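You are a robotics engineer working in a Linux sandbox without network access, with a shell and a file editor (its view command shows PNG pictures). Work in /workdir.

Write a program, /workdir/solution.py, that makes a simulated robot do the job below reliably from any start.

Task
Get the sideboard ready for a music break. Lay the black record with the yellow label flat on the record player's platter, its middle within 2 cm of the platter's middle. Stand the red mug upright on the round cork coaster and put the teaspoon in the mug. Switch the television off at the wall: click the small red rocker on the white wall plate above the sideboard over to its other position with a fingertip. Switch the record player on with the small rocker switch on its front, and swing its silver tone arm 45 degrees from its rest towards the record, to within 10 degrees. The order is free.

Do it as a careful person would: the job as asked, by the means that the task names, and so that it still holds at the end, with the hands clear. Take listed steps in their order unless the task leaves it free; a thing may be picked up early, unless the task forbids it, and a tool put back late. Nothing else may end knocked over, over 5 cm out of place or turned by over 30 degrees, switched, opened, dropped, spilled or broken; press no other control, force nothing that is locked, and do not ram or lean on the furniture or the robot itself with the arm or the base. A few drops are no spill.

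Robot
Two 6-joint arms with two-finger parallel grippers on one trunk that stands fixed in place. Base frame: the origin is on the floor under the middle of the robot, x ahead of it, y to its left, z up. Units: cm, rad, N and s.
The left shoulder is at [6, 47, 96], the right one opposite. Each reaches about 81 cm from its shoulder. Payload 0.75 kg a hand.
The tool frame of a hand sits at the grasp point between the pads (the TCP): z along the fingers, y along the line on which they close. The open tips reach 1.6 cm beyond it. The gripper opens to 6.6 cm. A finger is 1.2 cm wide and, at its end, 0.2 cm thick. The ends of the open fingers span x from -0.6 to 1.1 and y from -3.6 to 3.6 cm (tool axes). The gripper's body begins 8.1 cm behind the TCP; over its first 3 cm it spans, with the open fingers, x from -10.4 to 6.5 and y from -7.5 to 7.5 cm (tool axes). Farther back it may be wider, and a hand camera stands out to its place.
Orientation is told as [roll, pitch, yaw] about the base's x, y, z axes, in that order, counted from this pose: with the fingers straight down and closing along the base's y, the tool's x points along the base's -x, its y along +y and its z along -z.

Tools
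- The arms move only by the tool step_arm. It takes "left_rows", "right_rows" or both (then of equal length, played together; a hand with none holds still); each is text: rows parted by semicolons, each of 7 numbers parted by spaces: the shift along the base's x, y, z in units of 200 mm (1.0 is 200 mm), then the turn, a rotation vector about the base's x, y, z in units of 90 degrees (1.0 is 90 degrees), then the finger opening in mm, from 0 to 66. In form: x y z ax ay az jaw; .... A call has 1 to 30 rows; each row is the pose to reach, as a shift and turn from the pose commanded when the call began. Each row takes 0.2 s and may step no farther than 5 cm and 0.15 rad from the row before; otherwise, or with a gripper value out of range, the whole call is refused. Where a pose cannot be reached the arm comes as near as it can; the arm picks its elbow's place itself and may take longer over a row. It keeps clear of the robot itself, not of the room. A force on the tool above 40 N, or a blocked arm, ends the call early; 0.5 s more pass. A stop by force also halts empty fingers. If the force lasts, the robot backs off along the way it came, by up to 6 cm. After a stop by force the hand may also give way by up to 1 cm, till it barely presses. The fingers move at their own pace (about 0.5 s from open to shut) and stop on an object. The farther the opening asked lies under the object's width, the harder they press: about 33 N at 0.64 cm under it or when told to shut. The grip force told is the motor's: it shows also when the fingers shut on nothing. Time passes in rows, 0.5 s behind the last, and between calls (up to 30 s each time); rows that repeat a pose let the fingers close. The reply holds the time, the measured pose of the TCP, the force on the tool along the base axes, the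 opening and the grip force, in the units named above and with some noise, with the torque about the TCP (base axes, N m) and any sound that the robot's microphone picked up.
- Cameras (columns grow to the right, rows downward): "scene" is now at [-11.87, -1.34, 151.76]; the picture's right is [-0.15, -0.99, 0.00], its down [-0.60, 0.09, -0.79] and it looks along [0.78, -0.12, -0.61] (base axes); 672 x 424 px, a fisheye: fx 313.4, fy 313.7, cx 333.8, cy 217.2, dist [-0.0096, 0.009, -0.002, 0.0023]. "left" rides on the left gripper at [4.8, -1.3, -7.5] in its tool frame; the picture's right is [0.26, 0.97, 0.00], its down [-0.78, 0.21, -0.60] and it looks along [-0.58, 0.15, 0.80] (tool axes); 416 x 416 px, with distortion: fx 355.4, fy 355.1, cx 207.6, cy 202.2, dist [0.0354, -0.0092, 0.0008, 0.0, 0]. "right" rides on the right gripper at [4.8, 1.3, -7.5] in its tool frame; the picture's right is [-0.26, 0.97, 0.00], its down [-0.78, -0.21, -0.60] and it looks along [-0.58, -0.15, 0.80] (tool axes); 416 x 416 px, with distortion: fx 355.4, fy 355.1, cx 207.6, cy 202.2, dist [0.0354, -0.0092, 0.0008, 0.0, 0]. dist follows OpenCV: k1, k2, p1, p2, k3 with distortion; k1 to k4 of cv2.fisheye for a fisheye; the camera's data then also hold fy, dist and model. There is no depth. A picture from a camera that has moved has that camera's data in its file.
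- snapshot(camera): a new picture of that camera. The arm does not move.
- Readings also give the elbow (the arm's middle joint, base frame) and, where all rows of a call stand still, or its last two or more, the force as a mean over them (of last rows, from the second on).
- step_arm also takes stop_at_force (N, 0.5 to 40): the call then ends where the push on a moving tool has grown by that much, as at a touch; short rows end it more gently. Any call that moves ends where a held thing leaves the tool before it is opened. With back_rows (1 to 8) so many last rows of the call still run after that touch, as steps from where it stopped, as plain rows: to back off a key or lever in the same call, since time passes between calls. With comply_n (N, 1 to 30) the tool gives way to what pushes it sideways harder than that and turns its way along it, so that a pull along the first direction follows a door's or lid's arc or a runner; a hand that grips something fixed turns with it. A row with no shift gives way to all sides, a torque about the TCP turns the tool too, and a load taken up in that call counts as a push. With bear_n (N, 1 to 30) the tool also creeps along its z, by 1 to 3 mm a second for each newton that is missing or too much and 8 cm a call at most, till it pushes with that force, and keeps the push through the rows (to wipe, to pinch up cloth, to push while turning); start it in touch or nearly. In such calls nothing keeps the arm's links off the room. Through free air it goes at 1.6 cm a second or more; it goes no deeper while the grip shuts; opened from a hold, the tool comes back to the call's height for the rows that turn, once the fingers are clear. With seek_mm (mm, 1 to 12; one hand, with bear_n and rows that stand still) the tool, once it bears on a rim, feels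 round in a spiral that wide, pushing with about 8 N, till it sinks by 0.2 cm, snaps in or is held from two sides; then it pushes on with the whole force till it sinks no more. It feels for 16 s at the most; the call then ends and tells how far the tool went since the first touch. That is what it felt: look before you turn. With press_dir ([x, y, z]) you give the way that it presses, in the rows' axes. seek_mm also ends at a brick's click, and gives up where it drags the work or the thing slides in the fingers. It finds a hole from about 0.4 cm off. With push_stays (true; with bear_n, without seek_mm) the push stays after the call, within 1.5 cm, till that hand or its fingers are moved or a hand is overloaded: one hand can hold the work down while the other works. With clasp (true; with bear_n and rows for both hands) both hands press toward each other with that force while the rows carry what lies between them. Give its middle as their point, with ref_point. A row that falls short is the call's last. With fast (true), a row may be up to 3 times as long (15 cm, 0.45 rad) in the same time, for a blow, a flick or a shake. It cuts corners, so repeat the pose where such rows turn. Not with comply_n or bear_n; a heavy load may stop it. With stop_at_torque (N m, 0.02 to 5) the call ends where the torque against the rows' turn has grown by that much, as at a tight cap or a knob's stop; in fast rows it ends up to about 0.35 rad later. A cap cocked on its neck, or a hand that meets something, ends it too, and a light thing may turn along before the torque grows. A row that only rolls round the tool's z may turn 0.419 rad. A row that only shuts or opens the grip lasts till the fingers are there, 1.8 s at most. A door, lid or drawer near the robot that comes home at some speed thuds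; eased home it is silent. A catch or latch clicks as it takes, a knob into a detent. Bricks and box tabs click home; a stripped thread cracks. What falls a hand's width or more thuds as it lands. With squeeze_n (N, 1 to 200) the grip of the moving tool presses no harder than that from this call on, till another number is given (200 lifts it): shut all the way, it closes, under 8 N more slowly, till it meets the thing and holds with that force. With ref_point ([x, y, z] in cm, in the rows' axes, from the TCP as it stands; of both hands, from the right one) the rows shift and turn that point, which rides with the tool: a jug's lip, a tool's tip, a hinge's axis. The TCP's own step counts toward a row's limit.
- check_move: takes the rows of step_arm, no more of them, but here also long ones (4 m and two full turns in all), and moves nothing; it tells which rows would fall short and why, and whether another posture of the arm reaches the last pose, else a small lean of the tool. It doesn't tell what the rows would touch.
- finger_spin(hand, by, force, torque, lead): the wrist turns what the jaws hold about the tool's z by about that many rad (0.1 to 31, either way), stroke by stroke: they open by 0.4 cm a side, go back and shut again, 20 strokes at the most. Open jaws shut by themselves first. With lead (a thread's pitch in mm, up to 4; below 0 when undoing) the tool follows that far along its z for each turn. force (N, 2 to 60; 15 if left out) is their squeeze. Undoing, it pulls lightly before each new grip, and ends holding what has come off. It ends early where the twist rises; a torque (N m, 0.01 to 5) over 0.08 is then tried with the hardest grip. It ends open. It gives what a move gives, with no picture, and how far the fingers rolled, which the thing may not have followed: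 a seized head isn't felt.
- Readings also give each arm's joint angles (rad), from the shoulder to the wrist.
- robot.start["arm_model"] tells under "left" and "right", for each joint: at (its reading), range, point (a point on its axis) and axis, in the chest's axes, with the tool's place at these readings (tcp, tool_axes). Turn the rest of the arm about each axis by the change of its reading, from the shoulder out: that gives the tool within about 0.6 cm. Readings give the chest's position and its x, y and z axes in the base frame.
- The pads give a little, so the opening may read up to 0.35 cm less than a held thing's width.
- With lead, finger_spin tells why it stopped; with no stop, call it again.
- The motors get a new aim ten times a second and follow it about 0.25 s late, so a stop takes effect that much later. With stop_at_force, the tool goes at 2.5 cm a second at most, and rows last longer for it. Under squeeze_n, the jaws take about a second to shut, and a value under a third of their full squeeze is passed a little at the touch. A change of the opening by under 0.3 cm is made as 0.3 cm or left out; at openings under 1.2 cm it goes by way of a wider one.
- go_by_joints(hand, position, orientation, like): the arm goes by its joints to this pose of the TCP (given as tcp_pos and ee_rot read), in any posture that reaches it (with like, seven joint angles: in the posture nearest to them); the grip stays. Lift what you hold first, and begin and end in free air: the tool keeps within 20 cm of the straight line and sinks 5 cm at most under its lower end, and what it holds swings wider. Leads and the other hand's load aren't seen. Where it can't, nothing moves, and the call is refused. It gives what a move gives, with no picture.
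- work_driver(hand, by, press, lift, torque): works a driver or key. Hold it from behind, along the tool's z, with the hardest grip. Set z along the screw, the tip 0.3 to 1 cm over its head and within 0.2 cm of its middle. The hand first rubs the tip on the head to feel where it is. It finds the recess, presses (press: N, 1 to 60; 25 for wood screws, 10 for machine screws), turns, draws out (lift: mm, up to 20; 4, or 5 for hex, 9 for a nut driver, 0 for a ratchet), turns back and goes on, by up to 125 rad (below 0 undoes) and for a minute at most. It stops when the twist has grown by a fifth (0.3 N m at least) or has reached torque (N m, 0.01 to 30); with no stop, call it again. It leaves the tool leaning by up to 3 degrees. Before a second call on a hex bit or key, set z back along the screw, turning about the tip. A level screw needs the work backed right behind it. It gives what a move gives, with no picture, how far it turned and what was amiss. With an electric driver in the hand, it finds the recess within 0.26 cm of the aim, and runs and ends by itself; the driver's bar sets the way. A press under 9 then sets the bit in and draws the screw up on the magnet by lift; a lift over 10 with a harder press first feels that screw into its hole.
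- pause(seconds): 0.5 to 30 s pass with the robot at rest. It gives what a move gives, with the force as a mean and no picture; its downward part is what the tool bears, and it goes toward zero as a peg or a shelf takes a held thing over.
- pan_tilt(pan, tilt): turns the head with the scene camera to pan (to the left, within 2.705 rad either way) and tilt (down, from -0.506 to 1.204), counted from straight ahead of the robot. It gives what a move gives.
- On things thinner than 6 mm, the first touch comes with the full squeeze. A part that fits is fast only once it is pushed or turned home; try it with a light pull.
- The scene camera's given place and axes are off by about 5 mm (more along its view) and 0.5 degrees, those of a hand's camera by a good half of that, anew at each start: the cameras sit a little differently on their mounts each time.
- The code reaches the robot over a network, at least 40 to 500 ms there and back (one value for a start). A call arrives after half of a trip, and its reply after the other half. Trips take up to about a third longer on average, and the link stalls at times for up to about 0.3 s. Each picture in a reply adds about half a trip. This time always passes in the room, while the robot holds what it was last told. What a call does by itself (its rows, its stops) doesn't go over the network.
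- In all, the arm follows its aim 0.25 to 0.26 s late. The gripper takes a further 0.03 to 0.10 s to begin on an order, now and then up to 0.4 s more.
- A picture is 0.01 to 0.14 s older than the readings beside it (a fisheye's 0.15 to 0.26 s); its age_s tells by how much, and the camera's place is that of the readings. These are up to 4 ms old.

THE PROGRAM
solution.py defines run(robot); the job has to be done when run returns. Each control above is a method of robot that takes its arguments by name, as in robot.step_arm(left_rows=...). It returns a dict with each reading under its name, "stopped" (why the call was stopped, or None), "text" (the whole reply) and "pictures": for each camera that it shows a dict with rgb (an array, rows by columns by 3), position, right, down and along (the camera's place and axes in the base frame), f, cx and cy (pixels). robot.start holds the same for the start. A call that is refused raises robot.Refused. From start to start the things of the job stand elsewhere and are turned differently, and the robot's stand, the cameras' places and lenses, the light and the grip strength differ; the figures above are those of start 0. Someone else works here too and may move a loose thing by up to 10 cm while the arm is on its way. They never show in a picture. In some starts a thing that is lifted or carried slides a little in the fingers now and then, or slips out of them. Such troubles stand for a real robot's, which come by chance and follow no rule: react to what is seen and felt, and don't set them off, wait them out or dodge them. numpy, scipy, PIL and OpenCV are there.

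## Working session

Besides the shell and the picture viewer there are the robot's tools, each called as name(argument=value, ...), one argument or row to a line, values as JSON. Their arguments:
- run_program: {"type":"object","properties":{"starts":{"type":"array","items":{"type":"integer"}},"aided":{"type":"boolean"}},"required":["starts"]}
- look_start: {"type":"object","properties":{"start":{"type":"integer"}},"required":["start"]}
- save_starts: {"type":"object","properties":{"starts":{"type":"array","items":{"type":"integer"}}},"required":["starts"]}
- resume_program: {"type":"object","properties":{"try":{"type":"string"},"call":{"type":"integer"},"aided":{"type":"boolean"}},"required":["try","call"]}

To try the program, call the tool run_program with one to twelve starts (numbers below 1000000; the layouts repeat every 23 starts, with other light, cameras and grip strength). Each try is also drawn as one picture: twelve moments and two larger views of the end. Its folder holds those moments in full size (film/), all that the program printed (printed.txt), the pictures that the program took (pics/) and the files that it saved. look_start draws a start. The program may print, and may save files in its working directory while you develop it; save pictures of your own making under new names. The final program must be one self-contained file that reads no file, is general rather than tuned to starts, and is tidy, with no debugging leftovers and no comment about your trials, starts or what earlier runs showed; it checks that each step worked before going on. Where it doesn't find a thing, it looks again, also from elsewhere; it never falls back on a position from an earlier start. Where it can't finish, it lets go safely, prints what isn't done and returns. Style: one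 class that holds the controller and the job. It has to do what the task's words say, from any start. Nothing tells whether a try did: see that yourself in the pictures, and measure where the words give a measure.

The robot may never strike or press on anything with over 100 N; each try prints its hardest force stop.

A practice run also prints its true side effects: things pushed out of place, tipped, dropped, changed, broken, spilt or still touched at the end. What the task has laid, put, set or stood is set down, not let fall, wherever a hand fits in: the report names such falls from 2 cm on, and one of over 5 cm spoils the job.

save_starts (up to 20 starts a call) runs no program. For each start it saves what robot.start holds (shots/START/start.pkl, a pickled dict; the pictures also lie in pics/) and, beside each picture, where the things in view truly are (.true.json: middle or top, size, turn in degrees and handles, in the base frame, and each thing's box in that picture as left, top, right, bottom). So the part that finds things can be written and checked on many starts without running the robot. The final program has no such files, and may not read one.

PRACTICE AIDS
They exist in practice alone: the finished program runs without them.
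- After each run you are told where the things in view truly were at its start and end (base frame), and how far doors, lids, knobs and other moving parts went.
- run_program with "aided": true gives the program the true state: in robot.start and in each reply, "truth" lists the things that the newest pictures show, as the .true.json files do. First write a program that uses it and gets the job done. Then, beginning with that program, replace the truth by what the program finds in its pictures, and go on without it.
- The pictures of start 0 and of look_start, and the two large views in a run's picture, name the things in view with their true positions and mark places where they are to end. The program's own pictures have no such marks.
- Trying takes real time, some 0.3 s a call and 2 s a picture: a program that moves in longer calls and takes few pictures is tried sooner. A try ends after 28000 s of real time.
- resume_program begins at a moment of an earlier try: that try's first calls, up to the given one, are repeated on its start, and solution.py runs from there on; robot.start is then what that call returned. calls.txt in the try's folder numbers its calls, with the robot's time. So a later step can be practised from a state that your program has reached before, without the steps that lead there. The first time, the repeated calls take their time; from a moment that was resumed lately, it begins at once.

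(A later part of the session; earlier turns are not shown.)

```bash
cd /workdir/dev; wc -l *.py; cat a_head.py
```

```text
   433 a_head.py
   335 b_model.py
    21 c1.py
    22 c2.py
   213 c_move.py
   443 d_job.py
     5 ed.py
    93 edge.py
    30 fr.py
    69 kin.py
     9 mont.py
     7 o1.py
     9 o2.py
    21 o3.py
    26 o4.py
    17 o5.py
    36 off.py
     8 rv.py
    15 sheet.py
    18 t1.py
    36 t10.py
    15 t11.py
    24 t2.py
    31 t3.py
    19 t4.py
    15 t5.py
    37 t6.py
    14 t7.py
    45 t8.py
    28 t9.py
     8 tab.py
    64 tail_dev.py
     9 vw.py
    42 x1.py
    45 x2.py
    16 x3.py
  2278 total
"""Gets the sideboard ready for a music break.

The head camera finds the things. Outlines matched in every picture feed one Kalman filter
that holds the things' places and the errors of the arms and cameras. Each step is planned
with that model, looked at from close by, done and checked. Units: cm, rad, N.
"""
import itertools

import cv2
import numpy as np
from scipy import ndimage
from scipy.spatial import ConvexHull
from scipy.spatial.transform import Rotation

DEG = np.pi / 180
HANDS = ('right', 'left')
UP = np.array([0., 0., 1.])
BOARD = 69.0                    # height of the sideboard; the filter corrects the robot's stand


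# ---------------------------------------------------------------- poses

def frame(shift=(0, 0, 0), turn=(0, 0, 0)):
    """The 4 x 4 pose with this shift and rotation vector."""
    pose = np.eye(4)
    pose[:3, :3] = cv2.Rodrigues(np.array(turn, float))[0]
    pose[:3, 3] = shift
    return pose


def spin(axis, angle):
    """A turn about the x (0), y (1) or z (2) axis."""
    pose, i, j = np.eye(4), (axis + 1) % 3, (axis + 2) % 3
    pose[i, i] = pose[j, j] = np.cos(angle)
    pose[j, i], pose[i, j] = np.sin(angle), -np.sin(angle)
    return pose


def inverse(pose):
    out = np.eye(4)
    out[:3, :3] = pose[:3, :3].T
    out[:3, 3] = -out[:3, :3] @ pose[:3, 3]
    return out


def apply(pose, points):
    return np.asarray(points, float) @ pose[:3, :3].T + pose[:3, 3]


def turn_of(pose):
    return Rotation.from_matrix(pose[:3, :3]).as_rotvec()


def yaw_of(pose):
    return np.arctan2(pose[1, 0], pose[0, 0])


def lean_of(pose):
    return np.arccos(np.clip(pose[2, 2], -1, 1))


def wrap(angle):
    return (angle + np.pi) % (2 * np.pi) - np.pi


def unit(vectors):
    return vectors / (np.linalg.norm(vectors, axis=-1, keepdims=True) + 1e-12)


def raised(pose, height):
    return frame(height * UP) @ pose


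def backed(pose, distance):
    return pose @ frame((0, 0, -distance))


def pointing(place, azimuth, tilt, roll=0.0):
    """A tool pose: fingers tilted from straight down toward the azimuth, then rolled."""
    return frame(place) @ spin(2, azimuth) @ spin(1, np.pi - tilt) @ spin(2, roll)


def line(start, end, step=1.0):
    """Poses after start up to end, at most step cm and step times 3 degrees apart."""
    shift, turn = end[:3, 3] - start[:3, 3], turn_of(inverse(start) @ end)
    count = int(max(np.linalg.norm(shift), np.linalg.norm(turn) / (3 * DEG)) / step) + 1
    return [frame(shift * part) @ start @ frame(turn=turn * part)
            for part in np.arange(1, count + 1) / count]


# ---------------------------------------------------------------- the arms

SHOULDER = {'right': np.array([6., -47., 96.]), 'left': np.array([6., 47., 96.])}
JOINT_SIGN = {'right': np.ones(6), 'left': np.array([-1., 1, 1, -1, 1, -1])}
UPPER_ARM, FOREARM, WRIST_TO_TCP = np.array([5.955, 0., 30.]), 30.0, 20.0
JOINT_LOW = np.array([-3.054, -1.815, 0.035, -3.054, -1.833, -3.054])
JOINT_HIGH = np.array([3.054, 1.222, 3.107, 3.054, 2.199, 3.054])
JOINT_LAG = np.array([0.17, 0.85, 0.5, 0.25, 0.28, 0.27]) * DEG     # by friction
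PLAY = np.array([0.2] * 3 + [0.3 * DEG] * 3)                        # of a tool, from pose to pose
JOINT_SAG = np.array([0, 1.2, 0.37, 0, 0, 0]) * DEG                 # by weight
WIDE = 6.6                                                          # the jaws fully open
PARKED = {'right': np.array([-0.4, -0.6, 2.0, 0, 1.3, 0]), 'left': np.array([0.3, -0.6, 2.0, 0, 1.3, 0])}
FLANGE = frame((WRIST_TO_TCP, 0, 0), (0, np.pi / 2, 0))


def links(hand, joints):
    """Poses of the elbow, the wrist and the tool."""
    elbow = frame(SHOULDER[hand]) @ spin(2, joints[0]) @ spin(1, joints[1]) @ frame(UPPER_ARM)
    wrist = elbow @ spin(1, joints[2] - np.pi / 2) @ frame((FOREARM, 0, 0))
    return elbow, wrist, wrist @ spin(0, joints[3]) @ spin(1, joints[4]) @ spin(0, joints[5]) @ FLANGE


def postures(hand, pose):
    """Joint angles that give this tool pose, with the wrist bent either way."""
    wrist = pose[:3, 3] - WRIST_TO_TCP * pose[:3, 2] - SHOULDER[hand]
    span, upper = np.linalg.norm(wrist), np.linalg.norm(UPPER_ARM)
    if not 5 < span < upper + FOREARM - 0.3:
        return []
    crank = np.arctan2(UPPER_ARM[0], UPPER_ARM[2])
    waist = np.arctan2(wrist[1], wrist[0])
    shoulder = (np.arccos(wrist[2] / span) - crank
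                - np.arccos((upper ** 2 + span ** 2 - FOREARM ** 2) / (2 * upper * span)))
    elbow = np.pi + crank - np.arccos((upper ** 2 + FOREARM ** 2 - span ** 2) / (2 * upper * FOREARM))
    rest = (spin(2, waist) @ spin(1, shoulder + elbow - np.pi / 2)).T[:3, :3] @ pose[:3, :3] @ FLANGE[:3, :3].T
    return [np.array([waist, shoulder, elbow, np.arctan2(side * rest[1, 0], -side * rest[2, 0]),
                      side * np.arccos(np.clip(rest[0, 0], -1, 1)),
                      np.arctan2(side * rest[0, 1], side * rest[0, 2])]) for side in (1, -1)]


def comfort(joints):
    """1 for an easy posture, less near a joint's end, a straight wrist or a stretched elbow."""
    to_end = np.minimum(joints - JOINT_LOW, JOINT_HIGH - joints) / (0.3, 0.1, 0.3, 0.3, 0.25, 0.3)
    return min(1, *to_end, abs(joints[4]) / 0.5, (joints[2] - 0.3) / 0.6)


# ---------------------------------------------------------------- shapes

def ring(radius, z, x=0.0, y=0.0, count=40):
    angles = np.arange(count) * 2 * np.pi / count
    return np.c_[x + radius * np.cos(angles), y + radius * np.sin(angles), np.full(count, z)]


def drum(radius, low, high, x=0.0, y=0.0):
    return np.vstack([ring(radius, low, x, y), ring(radius, high, x, y)])


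def block(xs, ys, zs):
    return np.array(list(itertools.product(xs, ys, zs)), float)


def part(corners, cue=None, above=-np.inf):
    """A convex piece of a thing. Its outline is matched by the cue, above the given height."""
    planes = None
    if np.ptp(corners[:, 2]) > 0:
        planes = np.unique(ConvexHull(corners).equations.round(5), axis=0)
    return {'corners': corners, 'planes': planes, 'cue': cue, 'above': above}


def finger(side, opening, sections):
    """Corners of a finger's cross sections, in the tool frame."""
    return np.array([[x, side * (opening / 2 + y), z]
                     for z, back, front, thick in sections for x in (back, front) for y in (0, thick)])


def hand_points(opening):
    """Points on a gripper's surface, in the tool frame."""
    sections = np.vstack([FINGER, (FINGER[1:] + FINGER[:-1]) / 2])
    return np.vstack([GRIPPER_BODY, finger(1, opening, sections), finger(-1, opening, sections)])


def hull_points(name, pose):
    """Some corners of a thing at this pose."""
    return apply(pose, np.vstack([piece['corners'][::1 + len(piece['corners']) // 30] for piece in SHAPES[name]]))


def gap(obstacles, points):
    """The least distance from the points to the solids; below zero inside one."""
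    planes, firsts = obstacles
    return np.maximum.reduceat(points @ planes[:, :3].T + planes[:, 3], firsts, axis=1).min()


def spots(inside, reach=18.0):
    """The cells of a thing's own plan that lie inside a shape."""
    x, y = np.meshgrid(*[np.arange(-reach, reach + 0.01, CELL / 2)] * 2)
    return np.c_[x.ravel(), y.ravel()][inside(x, y).ravel()]


def disc(outer, inner=0.0):
    return spots(lambda x, y: (np.hypot(x, y) <= outer) & (np.hypot(x, y) >= inner))


def oblong(half_x, half_y):
    return spots(lambda x, y: (abs(x) <= half_x) & (abs(y) <= half_y))


# A finger's cross sections: z, least x, greatest x, thickness.
FINGER = np.array([[1.6, -0.49, 0.48, 0.24], [0.0, -0.7, 0.87, 0.7], [-2.0, -0.96, 1.37, 1.27],
                   [-3.7, -1.9, 2.0, 2.1], [-5.4, -3.2, 3.2, 3.5], [-8.1, -3.3, 3.3, 3.8]])
GRIPPER_BODY = np.vstack([block((-3, 3), np.linspace(-7.5, 7.5, 7), (-8.1, -11)),
                          block((4.5, 6.5), (-2.5, 2.5), (-7.3, -10)),
                          block((-6.5, -10.4), (-2.4, 2.4), (-10, -14.5)),
                          *[ring(3.6, z, count=8) for z in (-13, -16.5, -20, -23)]])

# Each thing has its origin under its middle; rockers and the tone arm have theirs at the pivot.
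RECORD_RADIUS, MUG_RADIUS, MUG_HEIGHT, COASTER_HEIGHT, SPOON_END = 8.6, 4.0, 9.0, 0.6, 6.5
PLATTER = np.array([0., 4., 7.4])                   # the middle of its top, on the player
TONE_PIVOT, TONE_PIN = np.array([8.5, -12., 8.]), np.array([-15.5, 0., 2.3])
PLAYER_ROCKER, ROCKER_THROW = np.array([-13.4, -12., 3.4]), 12 * DEG
ROCKER = block((-0.45, 0.15), (-0.73, 0.73), (-1.3, 1.3))
SHAPES = {
    'player': [part(block((-13, 13), (-17, 17), (0, 5.85)), 'dark', 5.0)],
    'platter': [part(drum(7.0, -1.55, -0.05)), part(ring(6.76, 0), 'dark')],
    'tone arm': [part(block((-16.9, 2.9), (-0.75, 0.75), (0, 1.3))),
                 part(block((-1.6, 1.6), (-1.6, 1.6), (-2.2, 1.3))),
                 part(drum(0.45, 1.3, 3.3, TONE_PIN[0]))],
    'record': [part(drum(RECORD_RADIUS, 0, 0.2), 'black'), part(ring(4.0, 0.22), 'yellow')],
    'jar': [part(drum(4.2, -9, -0.1))],
    'mug': [part(np.vstack([ring(3.4, 0), drum(MUG_RADIUS, 0.9, MUG_HEIGHT)]), 'red', 0.8),
            part(ring(3.65, MUG_HEIGHT - 0.1), 'not red'),
            part(block((4, 7.3), (-0.7, 0.7), (2, 7.8)))],
    'coaster': [part(drum(4.7, 0, COASTER_HEIGHT - 0.35)), part(ring(4.78, 0.3), 'seam')],
    'spoon': [part(np.vstack([block([-SPOON_END], (-0.65, 0.65), (0, 0.25)),
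                              block([2.8], (-0.27, 0.27), (0, 0.25))]), 'metal'),
              part(np.vstack([ring(1, 0.6) * (1.85, 1.25, 1), [[0, 0, 0]]]) + (4.7, 0, 0), 'metal')],
    'radio': [part(block((-7, 6), (-13.5, 13.5), (0, 14.5))), part(block((0, 5.5), (-13, 0), (14, 35)))],
    'wall plate': [part(block((0.3, 3), (-4.3, 4.3), (-4.3, 4.3))),
                   part(block((-0.7, 9), (-150, 150), (-60, -6))),       # plugs and cables
                   part(block((0.5, 9), (-150, 150), (-6, 60))),
                   part(block((-7, 9), (-150, 150), (11.5, 99)))],       # television
    'wall rocker': [part(ROCKER, 'red')],
    'player rocker': [part(ROCKER, 'white')],
    'room': [part(block((25, 150), (-150, 150), (0, BOARD))),
             part(block((-60, 19), (-70, 70), (0, 85))),                 # the robot's own trunk
             part(block((-60, 2), (-25, 25), (0, 170))),
             *[part(block((-60, 150), (76 * side, 150 * side), (0, 170))) for side in (1, -1)]]}
LANDMARKS = ('player', 'platter', 'player rocker', 'wall rocker', 'record')

# Colour weights under which a part is brighter than what lies around it.
CUES = {'dark': (-0.3, -0.5, -0.2), 'seam': (-0.3, -0.5, -0.2), 'yellow': (0.6, 0.6, -0.6),
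        'black': (-1, 0, 0.6), 'white': (0, 0.3, 0.7), 'red': (1, -1.55, 0), 'not red': (-1.3, 1.5, 0),
        'metal': (-1, 0, 1)}

# Seen from above: the yaws to try, and patches of (colour, height, cells, share that is enough).
CELL = 0.5
PLAN = np.stack(np.meshgrid(np.arange(22, 95, CELL), np.arange(-100, 70, CELL), indexing='ij'), -1)
PATTERNS = {
    'player': (np.arange(-24, 25, 3), [('brown', 5.8, oblong(13, 17), 1), ('brown', 0.5, oblong(13, 17), 1)]),
    'radio': (np.arange(-30, 31, 6), [('green', 14, oblong(5.5, 13), 1), ('pale', 1, oblong(5.5, 13), 1)]),
    'record': ([0], [('yellow', 0.2, disc(3.8), 1), ('black', 0.2, disc(8.2, 4.4), 0.8)]),
    'mug': ([0], [('white', 9, disc(3.5), 1), ('covered', 1, disc(3.9), 1), ('red', 3, disc(6), 0.1)]),
    'coaster': ([0], [('cork', 0.5, disc(4.6), 1), ('wood', 0.5, disc(6.3, 5), 0.7)]),
    'spoon': (np.arange(0, 360, 7.5), [
        ('metal', 0.3, spots(lambda x, y: (abs(x + 1.9) < 4.6) & (abs(y) < 0.3)), 1),
        ('metal', 0.5, spots(lambda x, y: np.hypot((x - 4.7) / 1.8, y / 1.2) < 1), 1),
        ('bare', 0, spots(lambda x, y: (abs(x + 2.3) < 4.4) & (abs(y - 1.6) < 0.4)), 0.9),
        ('bare', 0, spots(lambda x, y: (abs(x + 2.3) < 4.4) & (abs(y + 1.6) < 0.4)), 0.9),
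        ('bare', 0, spots(lambda x, y: (abs(np.hypot(x - 4.7, y) - 2.9) < 0.3) & (x > 4)), 0.8)])}


# ---------------------------------------------------------------- how things are taken and set down

TIP = 1.6                       # from the grasp point to the fingertips
RECORD_BITE = 2.2               # how far the fingertips reach in over the record's rim
RECORD_SHORT = 4.0
MUG_FLOOR = 0.7
TOP_OF = {'coaster': COASTER_HEIGHT, 'platter': 0.0, 'free spot': 0.0}
HANDLE_LINE = np.array([[r, 0, z] for r, z in ((4.9, 7.3), (5.4, 7.3), (5.9, 7.1), (6.4, 6.6), (6.7, 5.8), (6.7, 4.5))])
TONE_GOAL = 45 * DEG
ALL_ROUND = [(0, 0)] + list(itertools.product(range(-120, 121, 30), (15, 30, 45)))     # azimuth, tilt
ASIDE = list(itertools.product((-75, -60, -45, 45, 60, 75), (45, 60, 75, 90)))
ABOVE = [sight for sight in ALL_ROUND if sight[1] <= 15]
ASLANT = [sight for sight in ALL_ROUND if sight[1] >= 30]
GOES_TO = {'record': 'platter', 'mug': 'coaster', 'spoon': 'mug'}
JAWS_TO_TAKE = {'record': 4.0, 'mug': 3.6, 'spoon': 3.2}
JAWS_TO_LEAVE = {'record': 1.8, 'mug': 3.4, 'spoon': 2.6}
HELD_WIDTH = {'record': (-1, 0.6), 'mug': (0.15, 1.9), 'spoon': (0.45, 1.6)}


def grasps(name):
    """Ways to take a thing, as (liking, tool poses from a look to the grip), in its own frame."""
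    if name == 'record':
        for azimuth, pitch, roll in itertools.product(np.arange(-90, 91, 10) * DEG, (3, 7, 12), (90, -90)):
            grip = pointing((RECORD_BITE - TIP - RECORD_RADIUS, 0, 0.3 + 0.08 * pitch), 0, (90 - pitch) * DEG, roll * DEG)
            yield -0.08 * pitch, [spin(2, azimuth) @ frame(shift) @ grip for shift in ((-6, 0, 3), (-3.7, 0, 0), (0, 0, 0))]
    elif name == 'mug':
        for around, side, tilt in itertools.product(np.arange(45, 316, 15) * DEG, (1, -1), (10, 22, 34, 46)):
            for roll in (0, np.pi):
                grip = spin(2, around) @ pointing((MUG_RADIUS - 0.35, 0, MUG_HEIGHT - 1.4), side * 90 * DEG, tilt * DEG, roll)
                yield -0.012 * tilt, [raised(backed(grip, 4), 3), raised(backed(grip, 1.5), 2.5), grip]
    else:
        for tilt, roll in itertools.product(np.array([0, 12, 24, 36, -12, -24, -36]) * DEG, (0, np.pi)):
            grip = backed(pointing((2.4 - SPOON_END, 0, 0.5 * abs(np.sin(tilt)) - 0.1), 0, tilt, roll), TIP)
            yield -abs(tilt), [raised(backed(grip, 4), 1), raised(grip, 1.5), grip]


def in_hand(name, grip):
    """A thing's pose in the tool frame, once the fingers have shut at this pose in its own frame."""
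    if name == 'record':
        side = np.sign(grip[2, 1]) * 90 * DEG
        grip = pointing((*grip[:2, 3], 0.1), np.arctan2(grip[1, 2], grip[0, 2]), 90 * DEG, side)
    return inverse(grip)


def placings(name, held, support):
    """Ways to set a thing down, as (liking, tool poses from above to the end), in its support's frame.

    The record lands far side first, a little short of the platter's middle where the fingers
    have room, and then lies down flat between the giving fingers.
    """
    grip = inverse(held)
    if support == 'platter':
        from_rim = frame((RECORD_RADIUS, 0, 0)) @ spin(2, -np.arctan2(grip[1, 2], grip[0, 2])) @ grip
        for azimuth, pitch in itertools.product(np.arange(-60, 61, 5) * DEG, (26, 32, 38)):
            middle = -RECORD_SHORT * spin(2, 0.7 * azimuth)[:3, 0]
            rim = frame(middle) @ spin(2, azimuth) @ frame((-RECORD_RADIUS, 0, 0))
            yield -0.03 * pitch, [raised(rim, height) @ spin(1, angle * DEG) @ from_rim
                                  for height, angle in ((8.5, 12), (5.5, 17), (0.9, pitch))]
    elif support == 'mug':
        for azimuth, slope in itertools.product(np.arange(0, 360, 15) * DEG, np.array([72, 84, 96, 108]) * DEG):
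            bowl = spin(2, azimuth) @ frame((2.5 * np.cos(slope), 0, MUG_FLOOR + 0.3)) @ spin(1, slope)
            yield abs(np.cos(slope)), [raised(bowl, height) @ frame((-SPOON_END, 0, -0.4)) @ grip for height in (11, 5, 0)]
    else:
        for yaw in np.arange(0, 360 if support == 'coaster' else 1, 15) * DEG:
            yield 0, [frame((0, 0, TOP_OF[support] + height)) @ spin(2, yaw) @ grip for height in (4.5, 1.2, -0.2)]


# ---------------------------------------------------------------- pictures

def project(picture, points):
    """Pixels of points given in the camera's own frame."""
    k = picture['dist']
    x, y, z = np.moveaxis(points, -1, 0)
    if picture['model'] == 'fisheye':
        off = np.hypot(x, y) + 1e-12
        angle = np.arctan2(off, z)
        scale = angle * np.polyval([k[3], k[2], k[1], k[0], 1], angle ** 2) / off
        u, v = x * scale, y * scale
    else:
        x, y = x / np.maximum(z, 1e-3), y / np.maximum(z, 1e-3)
        off = np.minimum(x * x + y * y, 2.0)
        scale = np.polyval([k[4], k[1], k[0], 1], off)
        u = x * scale + 2 * k[2] * x * y + k[3] * (off + 2 * x * x)
        v = y * scale + 2 * k[3] * x * y + k[2] * (off + 2 * y * y)
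    return np.stack([picture['cx'] + picture['f'] * u, picture['cy'] + picture['fy'] * v], -1)


def ray_of(picture, pixel):
    """The direction, in the camera's own frame, that shows at this pixel."""
    ray = UP.copy()
    for _ in range(30):
        ray[:2] += (pixel - project(picture, ray)) / picture['f']
    return unit(ray)


def camera_of(picture):
    """The camera's pose as the robot reads it."""
    pose = frame(picture['position'])
    pose[:3, :3] = Rotation.from_matrix(np.array([picture[k] for k in ('right', 'down', 'along')]).T).as_matrix()
    return pose


def sample(image, pixels, outside=0.0):
    return ndimage.map_coordinates(image, [pixels[..., 1], pixels[..., 0]], order=1, cval=outside)


def colour_classes(rgb):
    """How much each pixel looks like each material, measured against the sideboard's wood."""
    red, green, blue = np.moveaxis(rgb, -1, 0)
    traits = [rgb.mean(-1), (red - green) / (red + green + 10), (green - blue) / (green + blue + 10),
              (green - blue) / np.maximum(red - blue, 5)]
    oak = (traits[0] > 40) & (abs(traits[1] - 0.2) < 0.07) & (abs(traits[2] - 0.37) < 0.13)
    usual = [np.median(t[oak]) for t in traits] if oak.sum() > 500 else [70, 0.2, 0.36, 0.5]
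    light, redness, yellowness, hue = traits[0] / usual[0], *[t - u for t, u in zip(traits[1:], usual[1:])]
    bare = (light > 0.45) & (abs(redness) < 0.07) & (abs(yellowness) < 0.11)
    cork = bare * np.clip(-hue / 0.045, 0, 1)
    pale = (light > 0.75) & (redness < -0.08) & (yellowness < -0.17)
    leaf = pale & (redness < -0.205) & (yellowness > -0.3)
    ruby = (redness > 0.12) & (light > 0.15) & (hue < -0.3)
    classes = {'bare': bare, 'wood': bare - cork, 'cork': cork, 'pale': pale, 'green': leaf,
               'white': pale & ~leaf, 'red': ruby, 'covered': ~bare, 'black': light < 0.35,
               'brown': (light < 0.55) & (redness > -0.03),
               'yellow': (yellowness > 0.13) & (light > 0.9), 'metal': np.clip(-yellowness / 0.16 - 0.15, 0, 1) * (redness < 0.03)}
    return {name: image.astype(np.float32) for name, image in classes.items()}


def outline(corners, eye, spacing):
    """Points along a convex part's silhouette and its direction there; spacing is an angle."""
    rays = corners - eye
    axis = unit(unit(rays).mean(0))
    across = unit(np.cross(axis, np.eye(3)[np.argmin(abs(axis))]))
    if (rays @ axis).min() < 0.5:
        return np.zeros((0, 3)), np.zeros((0, 3))
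    flat = np.c_[rays @ across, rays @ np.cross(axis, across)] / (rays @ axis)[:, None]
    order = cv2.convexHull(flat.astype(np.float32), returnPoints=False).ravel()
    loop = np.r_[order, order[0]]
    walked = np.r_[0, np.cumsum(np.linalg.norm(np.diff(flat[loop], axis=0), axis=1))]
    count = int(np.clip(walked[-1] / spacing, 20, 70))
    at = np.interp((np.arange(count) + 0.5) * walked[-1] / count, walked, np.arange(len(loop)))
    first, along = corners[loop[at.astype(int)]], np.diff(corners[loop], axis=0)[at.astype(int)]
    return first + along * (at % 1)[:, None], unit(along)


def hidden_by(planes, points, eye, margin):
    """Which points a convex solid, grown by the margin, hides from the eye."""
    start = points @ planes[:, :3].T + planes[:, 3] - margin
    slope = (eye - points) @ planes[:, :3].T + 1e-9
    enter = np.where(slope < 0, -start / slope, -np.inf).max(1)
    leave = np.where(slope > 0, -start / slope, np.inf).min(1)
    return (enter < leave) & (enter > 0) & (enter < 1)


def edge_offsets(view, cues, pixels, normals, window):
    """How far along each normal the best edge lies, and whether there is one."""
    steps = np.arange(-window - 3, window + 3.01, 0.5)
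    spread = np.stack([-normals[:, 1], normals[:, 0]], 1)[:, None] * np.array([-1.2, 0, 1.2])[:, None]
    lines = pixels[:, None, None] + spread[:, :, None] + steps[:, None] * normals[:, None, None]
    strength = np.zeros((len(pixels), len(steps) - 12))
    for cue in set(cues):
        value = sample(view['cues'][cue], lines[cues == cue]).mean(1)
        if cue == 'seam':
            strength[cues == cue] = 1.5 * (value[:, 6:-6] - np.maximum(value[:, :-12], value[:, 12:]))
        else:
            strength[cues == cue] = value[:, 4:-8] - value[:, 8:-4]
    steps = steps[6:-6]
    free = sample(view['free'], lines[:, 1, 6:-6]) > 0.99
    strength *= free | (cues == 'finger')[:, None]
    best = np.argmax(strength * np.exp(-0.5 * (steps / window) ** 2), 1)
    rows, inner = np.arange(len(best)), np.clip(best, 1, len(steps) - 2)
    before, peak, after = (strength[rows, inner + k] for k in (-1, 0, 1))
    offset = steps[inner] + np.clip(0.25 * (before - after) / (before - 2 * peak + after - 1e-9), -0.5, 0.5)
    return offset, (best == inner) & (peak > 0.07) & (before > 0) & (after > 0)
```

```bash
cd /workdir/dev; cat b_model.py
```

```text
class MusicBreak:
    """The controller and the job."""

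    def __init__(self, robot):
        self.robot = robot
        self.joints, self.read, self.opening = {}, {}, {}
        self.nodes, self.slots = {}, {}         # name: (parent, pose on it); name: its errors' places
        self.errors, self.spread = np.zeros(0), np.zeros((0, 0))
        self.looked_from = {}
        self.take_readings(robot.start)
        self.put('room', np.eye(4), np.zeros(6))
        self.put('stand', np.eye(4), [0, 0, 1.0, 0, 0, 0])
        self.put('scene camera', np.eye(4), [0.6, 0.6, 1.0] + [0.6 * DEG] * 3, 'stand')
        for hand in HANDS:
            self.doubt(hand + ' joints', np.array([0.7, 0.7, 0.7, 2.6, 2.6, 3.6]) * DEG)
            self.doubt(hand + ' base', [0.5] * 3 + [0.5 * DEG] * 3)
            self.doubt(hand + ' play', PLAY)
            mount = inverse(self.read[hand]) @ camera_of(robot.start['pictures'][hand])
            self.put(hand + ' camera', mount, [0.3] * 3 + [0.35 * DEG] * 3, hand)
        self.held, self.jaws = dict.fromkeys(HANDS), dict.fromkeys(HANDS, WIDE)
        self.heading, self.aim = dict.fromkeys(HANDS, np.zeros(6)), dict(self.joints)
        self.calibrated, self.tried_views, self.ruled_out, self.head = set(), {}, {}, None
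        self.taken_from, self.overview, self.first_side, self.presses = None, None, {}, {}

    # ------------------------------------------------------------ the model

    def take_readings(self, reply):
        self.reply = reply
        for hand in HANDS:
            self.joints[hand] = np.delete(reply[hand + '_joint angles'], 2) * JOINT_SIGN[hand]
            turn = Rotation.from_euler('xyz', reply[hand + '_ee_rot']).as_rotvec()
            self.read[hand] = frame(reply[hand + '_tcp_pos'], turn) @ spin(1, np.pi)
            self.opening[hand] = reply[hand + '_gripper_width']

    def doubt(self, name, sigma):
        """Starts six errors anew, with these standard deviations or this covariance."""
        if name not in self.slots:
            self.slots[name] = slice(len(self.errors), len(self.errors) + 6)
            self.errors, self.spread = np.pad(self.errors, (0, 6)), np.pad(self.spread, (0, 6))
        slot = self.slots[name]
        self.errors[slot] = self.spread[slot] = self.spread[:, slot] = 0
        self.spread[slot, slot] = np.diag(np.square(sigma)) if np.ndim(sigma) == 1 else sigma

    def loosen(self, name, sigma):
        self.spread[self.slots[name], self.slots[name]] += np.diag(np.square(sigma))

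    def put(self, name, pose, sigma, parent=None):
        self.nodes[name] = (parent, pose)
        self.doubt(name, sigma)

    def forget(self, name):
        for other in [other for other, (parent, _) in self.nodes.items() if name in (other, parent)]:
            del self.nodes[other]
            self.doubt(other, np.zeros(6))

    def arm_base(self, hand, errors):
        """Where the arm is truly mounted, against where the readings take it to be."""
        base = errors[self.slots[hand + ' base']]
        return self.pose('stand', errors) @ frame(SHOULDER[hand] + base[:3], base[3:]) @ frame(-SHOULDER[hand])

    def pose(self, name, errors=None):
        """The true pose of a thing, a camera or a hand."""
        errors = self.errors if errors is None else errors
        if name in HANDS:
            joints, play = self.joints[name], errors[self.slots[name + ' play']]
            bent = links(name, joints + errors[self.slots[name + ' joints']])[2] @ inverse(links(name, joints)[2])
            return self.arm_base(name, errors) @ bent @ self.read[name] @ frame(play[:3], play[3:])
        parent, pose = self.nodes[name]
        own = errors[self.slots[name]]
        pose = pose @ frame(own[:3], own[3:])
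        return pose if parent is None else self.pose(parent, errors) @ pose

    def place(self, name):
        return self.pose(name)[:3, 3]

    def miss(self, name):
        """How far a thing is from where it belongs, seen from above."""
        return np.linalg.norm((self.place(name) - self.place(GOES_TO[name]))[:2])

    def held_by(self, name):
        return next((hand for hand in HANDS if self.held[hand] == name), None)

    def solids(self, without=()):
        """Every solid part as (thing's name, its planes in the base frame)."""
        return [(name, piece['planes'] @ inverse(self.pose(name)))
                for name in self.nodes if name not in without
                for piece in SHAPES.get(name, ()) if piece['planes'] is not None]

    def visible(self, points, eye, owner, margin=0.25):
        seen = np.ones(len(points), bool)
        for name, planes in self.solids(without=(owner, 'room')):
            seen &= ~hidden_by(planes, points, eye, margin)
        return seen

    # ------------------------------------------------------------ seeing

    def snapshot(self, eye):
        """Takes a picture and prepares it for matching."""
        picture = self.robot.snapshot(camera=eye)['pictures'][eye]
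        rgb = cv2.GaussianBlur(picture['rgb'].astype(np.float32), (0, 0), 0.7)
        level = max(np.percentile(rgb.mean(-1), 75), 50)
        cues = {cue: rgb @ np.float32(weights) / level for cue, weights in CUES.items()}
        view = {'eye': eye, 'camera': eye + ' camera', 'picture': picture, 'rgb': rgb,
                'cues': {**cues, 'finger': cues['dark']}}
        if eye in HANDS:
            self.read[eye] = camera_of(picture) @ inverse(self.nodes[view['camera']][1])
            self.fade_play(eye)
        else:
            self.nodes['scene camera'] = ('stand', camera_of(picture))
        self.mask_hands(view)
        return view

    def fade_play(self, hand):
        """What was learnt of a hand's small errors holds only near the posture where it was seen."""
        moved = np.linalg.norm(self.joints[hand] - self.looked_from.get(hand, np.inf))
        kept, slot = np.exp(-moved / 0.8 - 0.03), self.slots[hand + ' play']
        self.errors[slot] *= kept
        self.spread[slot] *= kept
        self.spread[:, slot] *= kept
        self.loosen(hand + ' play', PLAY * np.sqrt(1 - kept ** 2))
        self.looked_from[hand] = self.joints[hand]

    def mask_hands(self, view):
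        """Marks where the robot's own fingers and arms cover the picture."""
        covered = np.zeros(view['rgb'].shape[:2], np.uint8)
        to_camera = inverse(self.pose(view['camera']))
        for hand in HANDS if view['eye'] == 'scene' else [view['eye']]:
            tool = self.pose(hand)
            pieces = [apply(tool, finger(side, self.opening[hand], FINGER[k:k + 2]))
                      for side in (1, -1) for k in range(4)]
            if view['eye'] == 'scene':
                elbow, wrist, _ = links(hand, self.joints[hand])
                cube = block((-3, 3), (-3, 3), (-3, 3))
                pieces += [apply(tool, GRIPPER_BODY), np.vstack([apply(elbow, cube), apply(wrist, cube)])]
            for corners in pieces:
                corners = apply(to_camera, corners)
                corners[:, 2] = np.maximum(corners[:, 2], 0.5)
                cv2.fillConvexPoly(covered, cv2.convexHull(project(view['picture'], corners).astype(np.int32)), 1)
        view['free'] = np.zeros(covered.shape, np.float32)
        view['free'][3:-3, 3:-3] = 1 - cv2.dilate(covered, np.ones((9, 9)))[3:-3, 3:-3]

    def pixels(self, view, points):
        return project(view['picture'], apply(inverse(self.pose(view['camera'])), points))

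    def outlines(self, view, names):
        """Unhidden outline points near the picture: (thing, cue, points, directions, middle) for each part."""
        eye, size = self.place(view['camera']), np.array(view['free'].shape[::-1])
        pieces = [(name, piece) for name in names for piece in SHAPES[name] if piece['cue']]
        if view['eye'] in HANDS and self.opening[view['eye']] > 6:
            pieces += [(view['eye'], part(finger(side, self.opening[view['eye']], FINGER[:3]), 'finger', -1.2))
                       for side in (1, -1)]
        found = []
        for name, piece in pieces:
            pose = self.pose(name)
            points, along = outline(piece['corners'], apply(inverse(pose), eye), 0.012)
            world = apply(pose, points)
            keep = (points[:, 2] >= piece['above']) & (abs(self.pixels(view, world) - size / 2) < size * 0.65).all(1)
            if name not in HANDS:
                keep &= self.visible(world, eye, name)
            if keep.sum() >= 4:
                found.append((name, piece['cue'], points[keep], along[keep], piece['corners'].mean(0)))
        return found

    def drawn(self, view, outlines, errors, normals=False):
        """Where the outlines fall in the picture, and on request their outward normals."""
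        to_camera = inverse(self.pose(view['camera'], errors))
        poses = {name: to_camera @ self.pose(name, errors) for name in {entry[0] for entry in outlines}}
        pixels = project(view['picture'], np.vstack([apply(poses[name], points) for name, _, points, _, _ in outlines]))
        if not normals:
            return pixels
        ahead, within = (project(view['picture'], np.vstack(points)) - pixels for points in zip(*[
            (apply(poses[name], points + 0.01 * along), apply(poses[name], points + 0.01 * (middle - points)))
            for name, _, points, along, middle in outlines]))
        across = unit(np.c_[ahead[:, 1], -ahead[:, 0]])
        return pixels, across * np.where((across * within).sum(1) > 0, -1, 1)[:, None]

    def linearise(self, view, names, root, guess):
        """The outlines at a guess, with the slopes of their pixels along the columns of root."""
        prior, self.errors = self.errors, self.errors + root @ guess
        self.mask_hands(view)
        outlines, errors = self.outlines(view, names), self.errors
        self.errors = prior
        if not outlines:
            return None
        pixels = self.drawn(view, outlines, errors)
        slopes = np.stack([(self.drawn(view, outlines, errors + 0.01 * column) - pixels) / 0.01 for column in root.T], -1)
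        owners, cues = (np.concatenate([[entry[k]] * len(entry[2]) for entry in outlines]) for k in (0, 1))
        sizes = np.concatenate([[len(entry[2])] * len(entry[2]) for entry in outlines])
        return outlines, slopes, owners, cues, sizes

    def rough_match(self, view, outlines, slopes, cues):
        """Tries a grid of guesses along the three ways in which the outlines are least certain."""
        pixels, normals = self.drawn(view, outlines, self.errors, normals=True)
        use = (cues != 'finger') & (cues != 'seam')
        if not use.any():
            return np.zeros(slopes.shape[2])
        blur = 1.5 if view['eye'] == 'scene' else 4.0
        _, sizes, ways = np.linalg.svd(slopes[use].reshape(-1, slopes.shape[2]), full_matrices=False)
        counts = np.minimum(3 * sizes[:3] / np.sqrt(use.sum()) / blur, [16, 16, 4]).astype(int)
        guesses = block(*[np.arange(-n, n + 1) * 3 / max(n, 1) for n in counts]) @ ways[:3]
        score = -0.3 * (guesses ** 2).sum(1)
        size = np.array(view['free'].shape[::-1])
        for cue in set(cues[use]):
            soft, rows = cv2.GaussianBlur(view['cues'][cue], (0, 0), blur), cues == cue
            slope = np.dstack(np.gradient(soft)[::-1]) * (2.5 * blur * view['free'])[..., None]
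            at = np.clip(np.rint(pixels[rows] + np.einsum('nij,gj->gni', slopes[rows], guesses)), 0, size - 1).astype(int)
            score += np.clip(-(slope[at[..., 1], at[..., 0]] * normals[rows]).sum(-1) / 0.3, -0.5, 1).sum(1)
        return guesses[np.argmax(score)]

    def match(self, view, names):
        """Fits the model to a picture: the new errors, their spread, and each thing's share of good points."""
        values, vectors = np.linalg.eigh(self.spread)
        root = vectors[:, values > 1e-11] * np.sqrt(values[values > 1e-11])
        guess = np.zeros(root.shape[1])
        model = self.linearise(view, names, root, guess)
        if model is not None:
            guess = self.rough_match(view, model[0], model[1], model[3])
        for windows in ((6, 4), (3, 2, 2)) if view['eye'] == 'scene' else ((16, 11, 7), (5, 3, 3)):
            model = self.linearise(view, names, root, guess)
            if model is None:
                return self.errors, self.spread, {}
            outlines, slopes, owners, cues, sizes = model
            for window in windows:
                pixels, normals = self.drawn(view, outlines, self.errors + root @ guess, normals=True)
                offsets, there = edge_offsets(view, cues, pixels, normals, window)
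                free = sample(view['free'], pixels) > 0.99
                shown = [name for name in names if (free & (owners == name)).sum() >= 8]
                there &= np.isin(owners, shown + [view['eye']])
                rows = np.einsum('ni,nij->nj', normals, slopes)
                wanted, left = offsets + rows @ guess, offsets
                for _ in range(4):
                    weights = there * np.minimum(1, 12 / sizes) / (1 + (3 * left / window) ** 2) / (window / 4) ** 2
                    knowledge = np.eye(len(guess)) + rows.T @ (weights[:, None] * rows)
                    guess = np.linalg.solve(knowledge, rows.T @ (weights * wanted))
                    left = wanted - rows @ guess
        good = there & (abs(left) < (0.9 if view['eye'] == 'scene' else 1.8))
        shares = {name: good[free & (owners == name)].mean() for name in shown}
        view['fit'] = (pixels, good, free, cues, owners, left, normals, guess @ guess)
        if guess @ guess > 45:
            shares = {name: min(share, 0.49) - (name in GOES_TO) for name, share in shares.items()}
        return self.errors + root @ guess, root @ np.linalg.solve(knowledge, root.T), shares

    def learn(self, view, names=LANDMARKS):
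        """Takes in the things that a picture confirms and returns their names."""
        names = [name for name in dict.fromkeys(names) if name in self.nodes]
        if 'platter' in names and 'record' in self.nodes and not self.held_by('record') and self.miss('record') < 10:
            names.remove('platter')
        while names:
            errors, spread, shares = self.match(view, names)
            view['shares'] = {**view.get('shares', {}), **shares}
            if not shares:
                break
            worst = min(shares, key=shares.get)
            if shares[worst] >= 0.5:
                self.errors, self.spread = errors, (spread + spread.T) / 2
                return set(shares)
            names = [name for name in shares if name != worst]
        return set()

    def look(self, eye, *names):
        return self.learn(self.snapshot(eye), LANDMARKS + names)

    def overhead(self, view, colour, height):
        """A colour class as a plan of the level at this height."""
        if 'classes' not in view:
            view['classes'] = colour_classes(view['rgb'])
        pixels = self.pixels(view, np.dstack([PLAN, np.full(PLAN.shape[:2], height)]))
        return cv2.remap(view['classes'][colour] * view['free'], pixels.astype(np.float32), None, cv2.INTER_LINEAR)

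    def candidates(self, view, name, height=BOARD):
        """The few poses at which a picture looks most like the thing, as (score, pose), best first."""
        yaws, patches = PATTERNS[name]
        plans = [self.overhead(view, colour, height + above) for colour, above, _, _ in patches]
        scores = np.ones((len(yaws),) + PLAN.shape[:2], np.float32)
        for score, yaw in zip(scores, yaws):
            for plan, (_, _, cells, enough) in zip(plans, patches):
                cells = np.rint(cells @ spin(2, yaw * DEG)[:2, :2].T / CELL).astype(int)
                reach = abs(cells).max()
                kernel = np.zeros((2 * reach + 1,) * 2, np.float32)
                np.add.at(kernel, tuple((cells + reach).T), 1 / len(cells))
                score *= np.clip(cv2.filter2D(plan, -1, kernel, borderType=cv2.BORDER_CONSTANT) / enough, 0, 1)
        found = []
        while len(found) < 3 and scores.max() > 0.12:
            k, i, j = np.unravel_index(np.argmax(scores), scores.shape)
            found.append((scores.max(), frame((*PLAN[i, j], height)) @ spin(2, yaws[k] * DEG)))
            scores[:, np.linalg.norm(PLAN - PLAN[i, j], axis=-1) < 6] = 0
        return found

    def along_sight(self, view, place, sigma):
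        """The covariance of a place that is known across the line of sight and little along it."""
        sight = np.r_[unit(place - self.place(view['camera'])), 0, 0, 0]
        return np.diag([0.5, 0.5, 0.5, 0, 0, 0]) + sigma ** 2 * np.outer(sight, sight)

    def find(self, view, name):
        """Searches a whole picture for a thing and enters it in the model."""
        self.forget(name)
        if name == 'wall plate':
            return self.find_wall_plate(view)
        levels = (0, 3, 6, 7.5, 9, 12) if name == 'record' else (0,)
        found = [entry for level in levels for entry in self.candidates(view, name, BOARD + level)]
        faint = name == 'radio' or (name in ('coaster', 'mug', 'spoon') and view['eye'] == 'scene')
        if faint:
            found = [entry for entry in found if all(np.linalg.norm(entry[1][:2, 3] - place[:2]) > 3
                                                     for place in self.ruled_out.get(name, ()))]
        for score, pose in sorted(found, key=lambda entry: -entry[0])[:3]:
            turns = 5 * DEG * (name in ('player', 'spoon'))
            sigma = self.along_sight(view, pose[:3, 3], 4) if name == 'record' else [1, 1, 0, 0, 0, turns]
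            self.put(name, pose, sigma)
            if name == 'player':
                self.put('platter', frame(PLATTER), np.zeros(6), 'player')
            if name == 'mug' and 'coaster' in self.nodes and self.miss('mug') < 6:
                self.put(name, raised(pose, COASTER_HEIGHT), sigma)
            view.setdefault('scores', {})[name] = score
            if score > 0.15 if faint else name in self.learn(view, [name] + ['platter'] * (name == 'player')):
                return True
        self.forget(name)
        return False

    def find_wall_plate(self, view):
        """The wall rocker is a small red spot amid white, on the wall behind the sideboard."""
        depth = np.nonzero(self.overhead(view, 'bare', BOARD).sum(1) * CELL > 15)[0]
        count, labels = cv2.connectedComponents(view['classes']['red'].astype(np.uint8))
        camera = self.pose(view['camera'])
        for label in range(1, count if len(depth) else 0):
            sight = camera[:3, :3] @ ray_of(view['picture'], np.argwhere(labels == label).mean(0)[::-1])
            place = camera[:3, 3] + sight * (PLAN[depth[-1], 0, 0] - 2 - camera[0, 3]) / sight[0]
            around = self.pixels(view, place + ring(3.0, 0)[:, [2, 0, 1]])
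            if place[2] > BOARD + 12 and sample(view['classes']['pale'], around).mean() > 0.85:
                self.put('wall plate', frame(place), self.along_sight(view, place, 2))
                self.put('wall rocker', np.eye(4), [0, 0, 0, 0, ROCKER_THROW, 0], 'wall plate')
                if self.learn(view, ['wall rocker']):
                    return True
        self.forget('wall plate')
        return False
```

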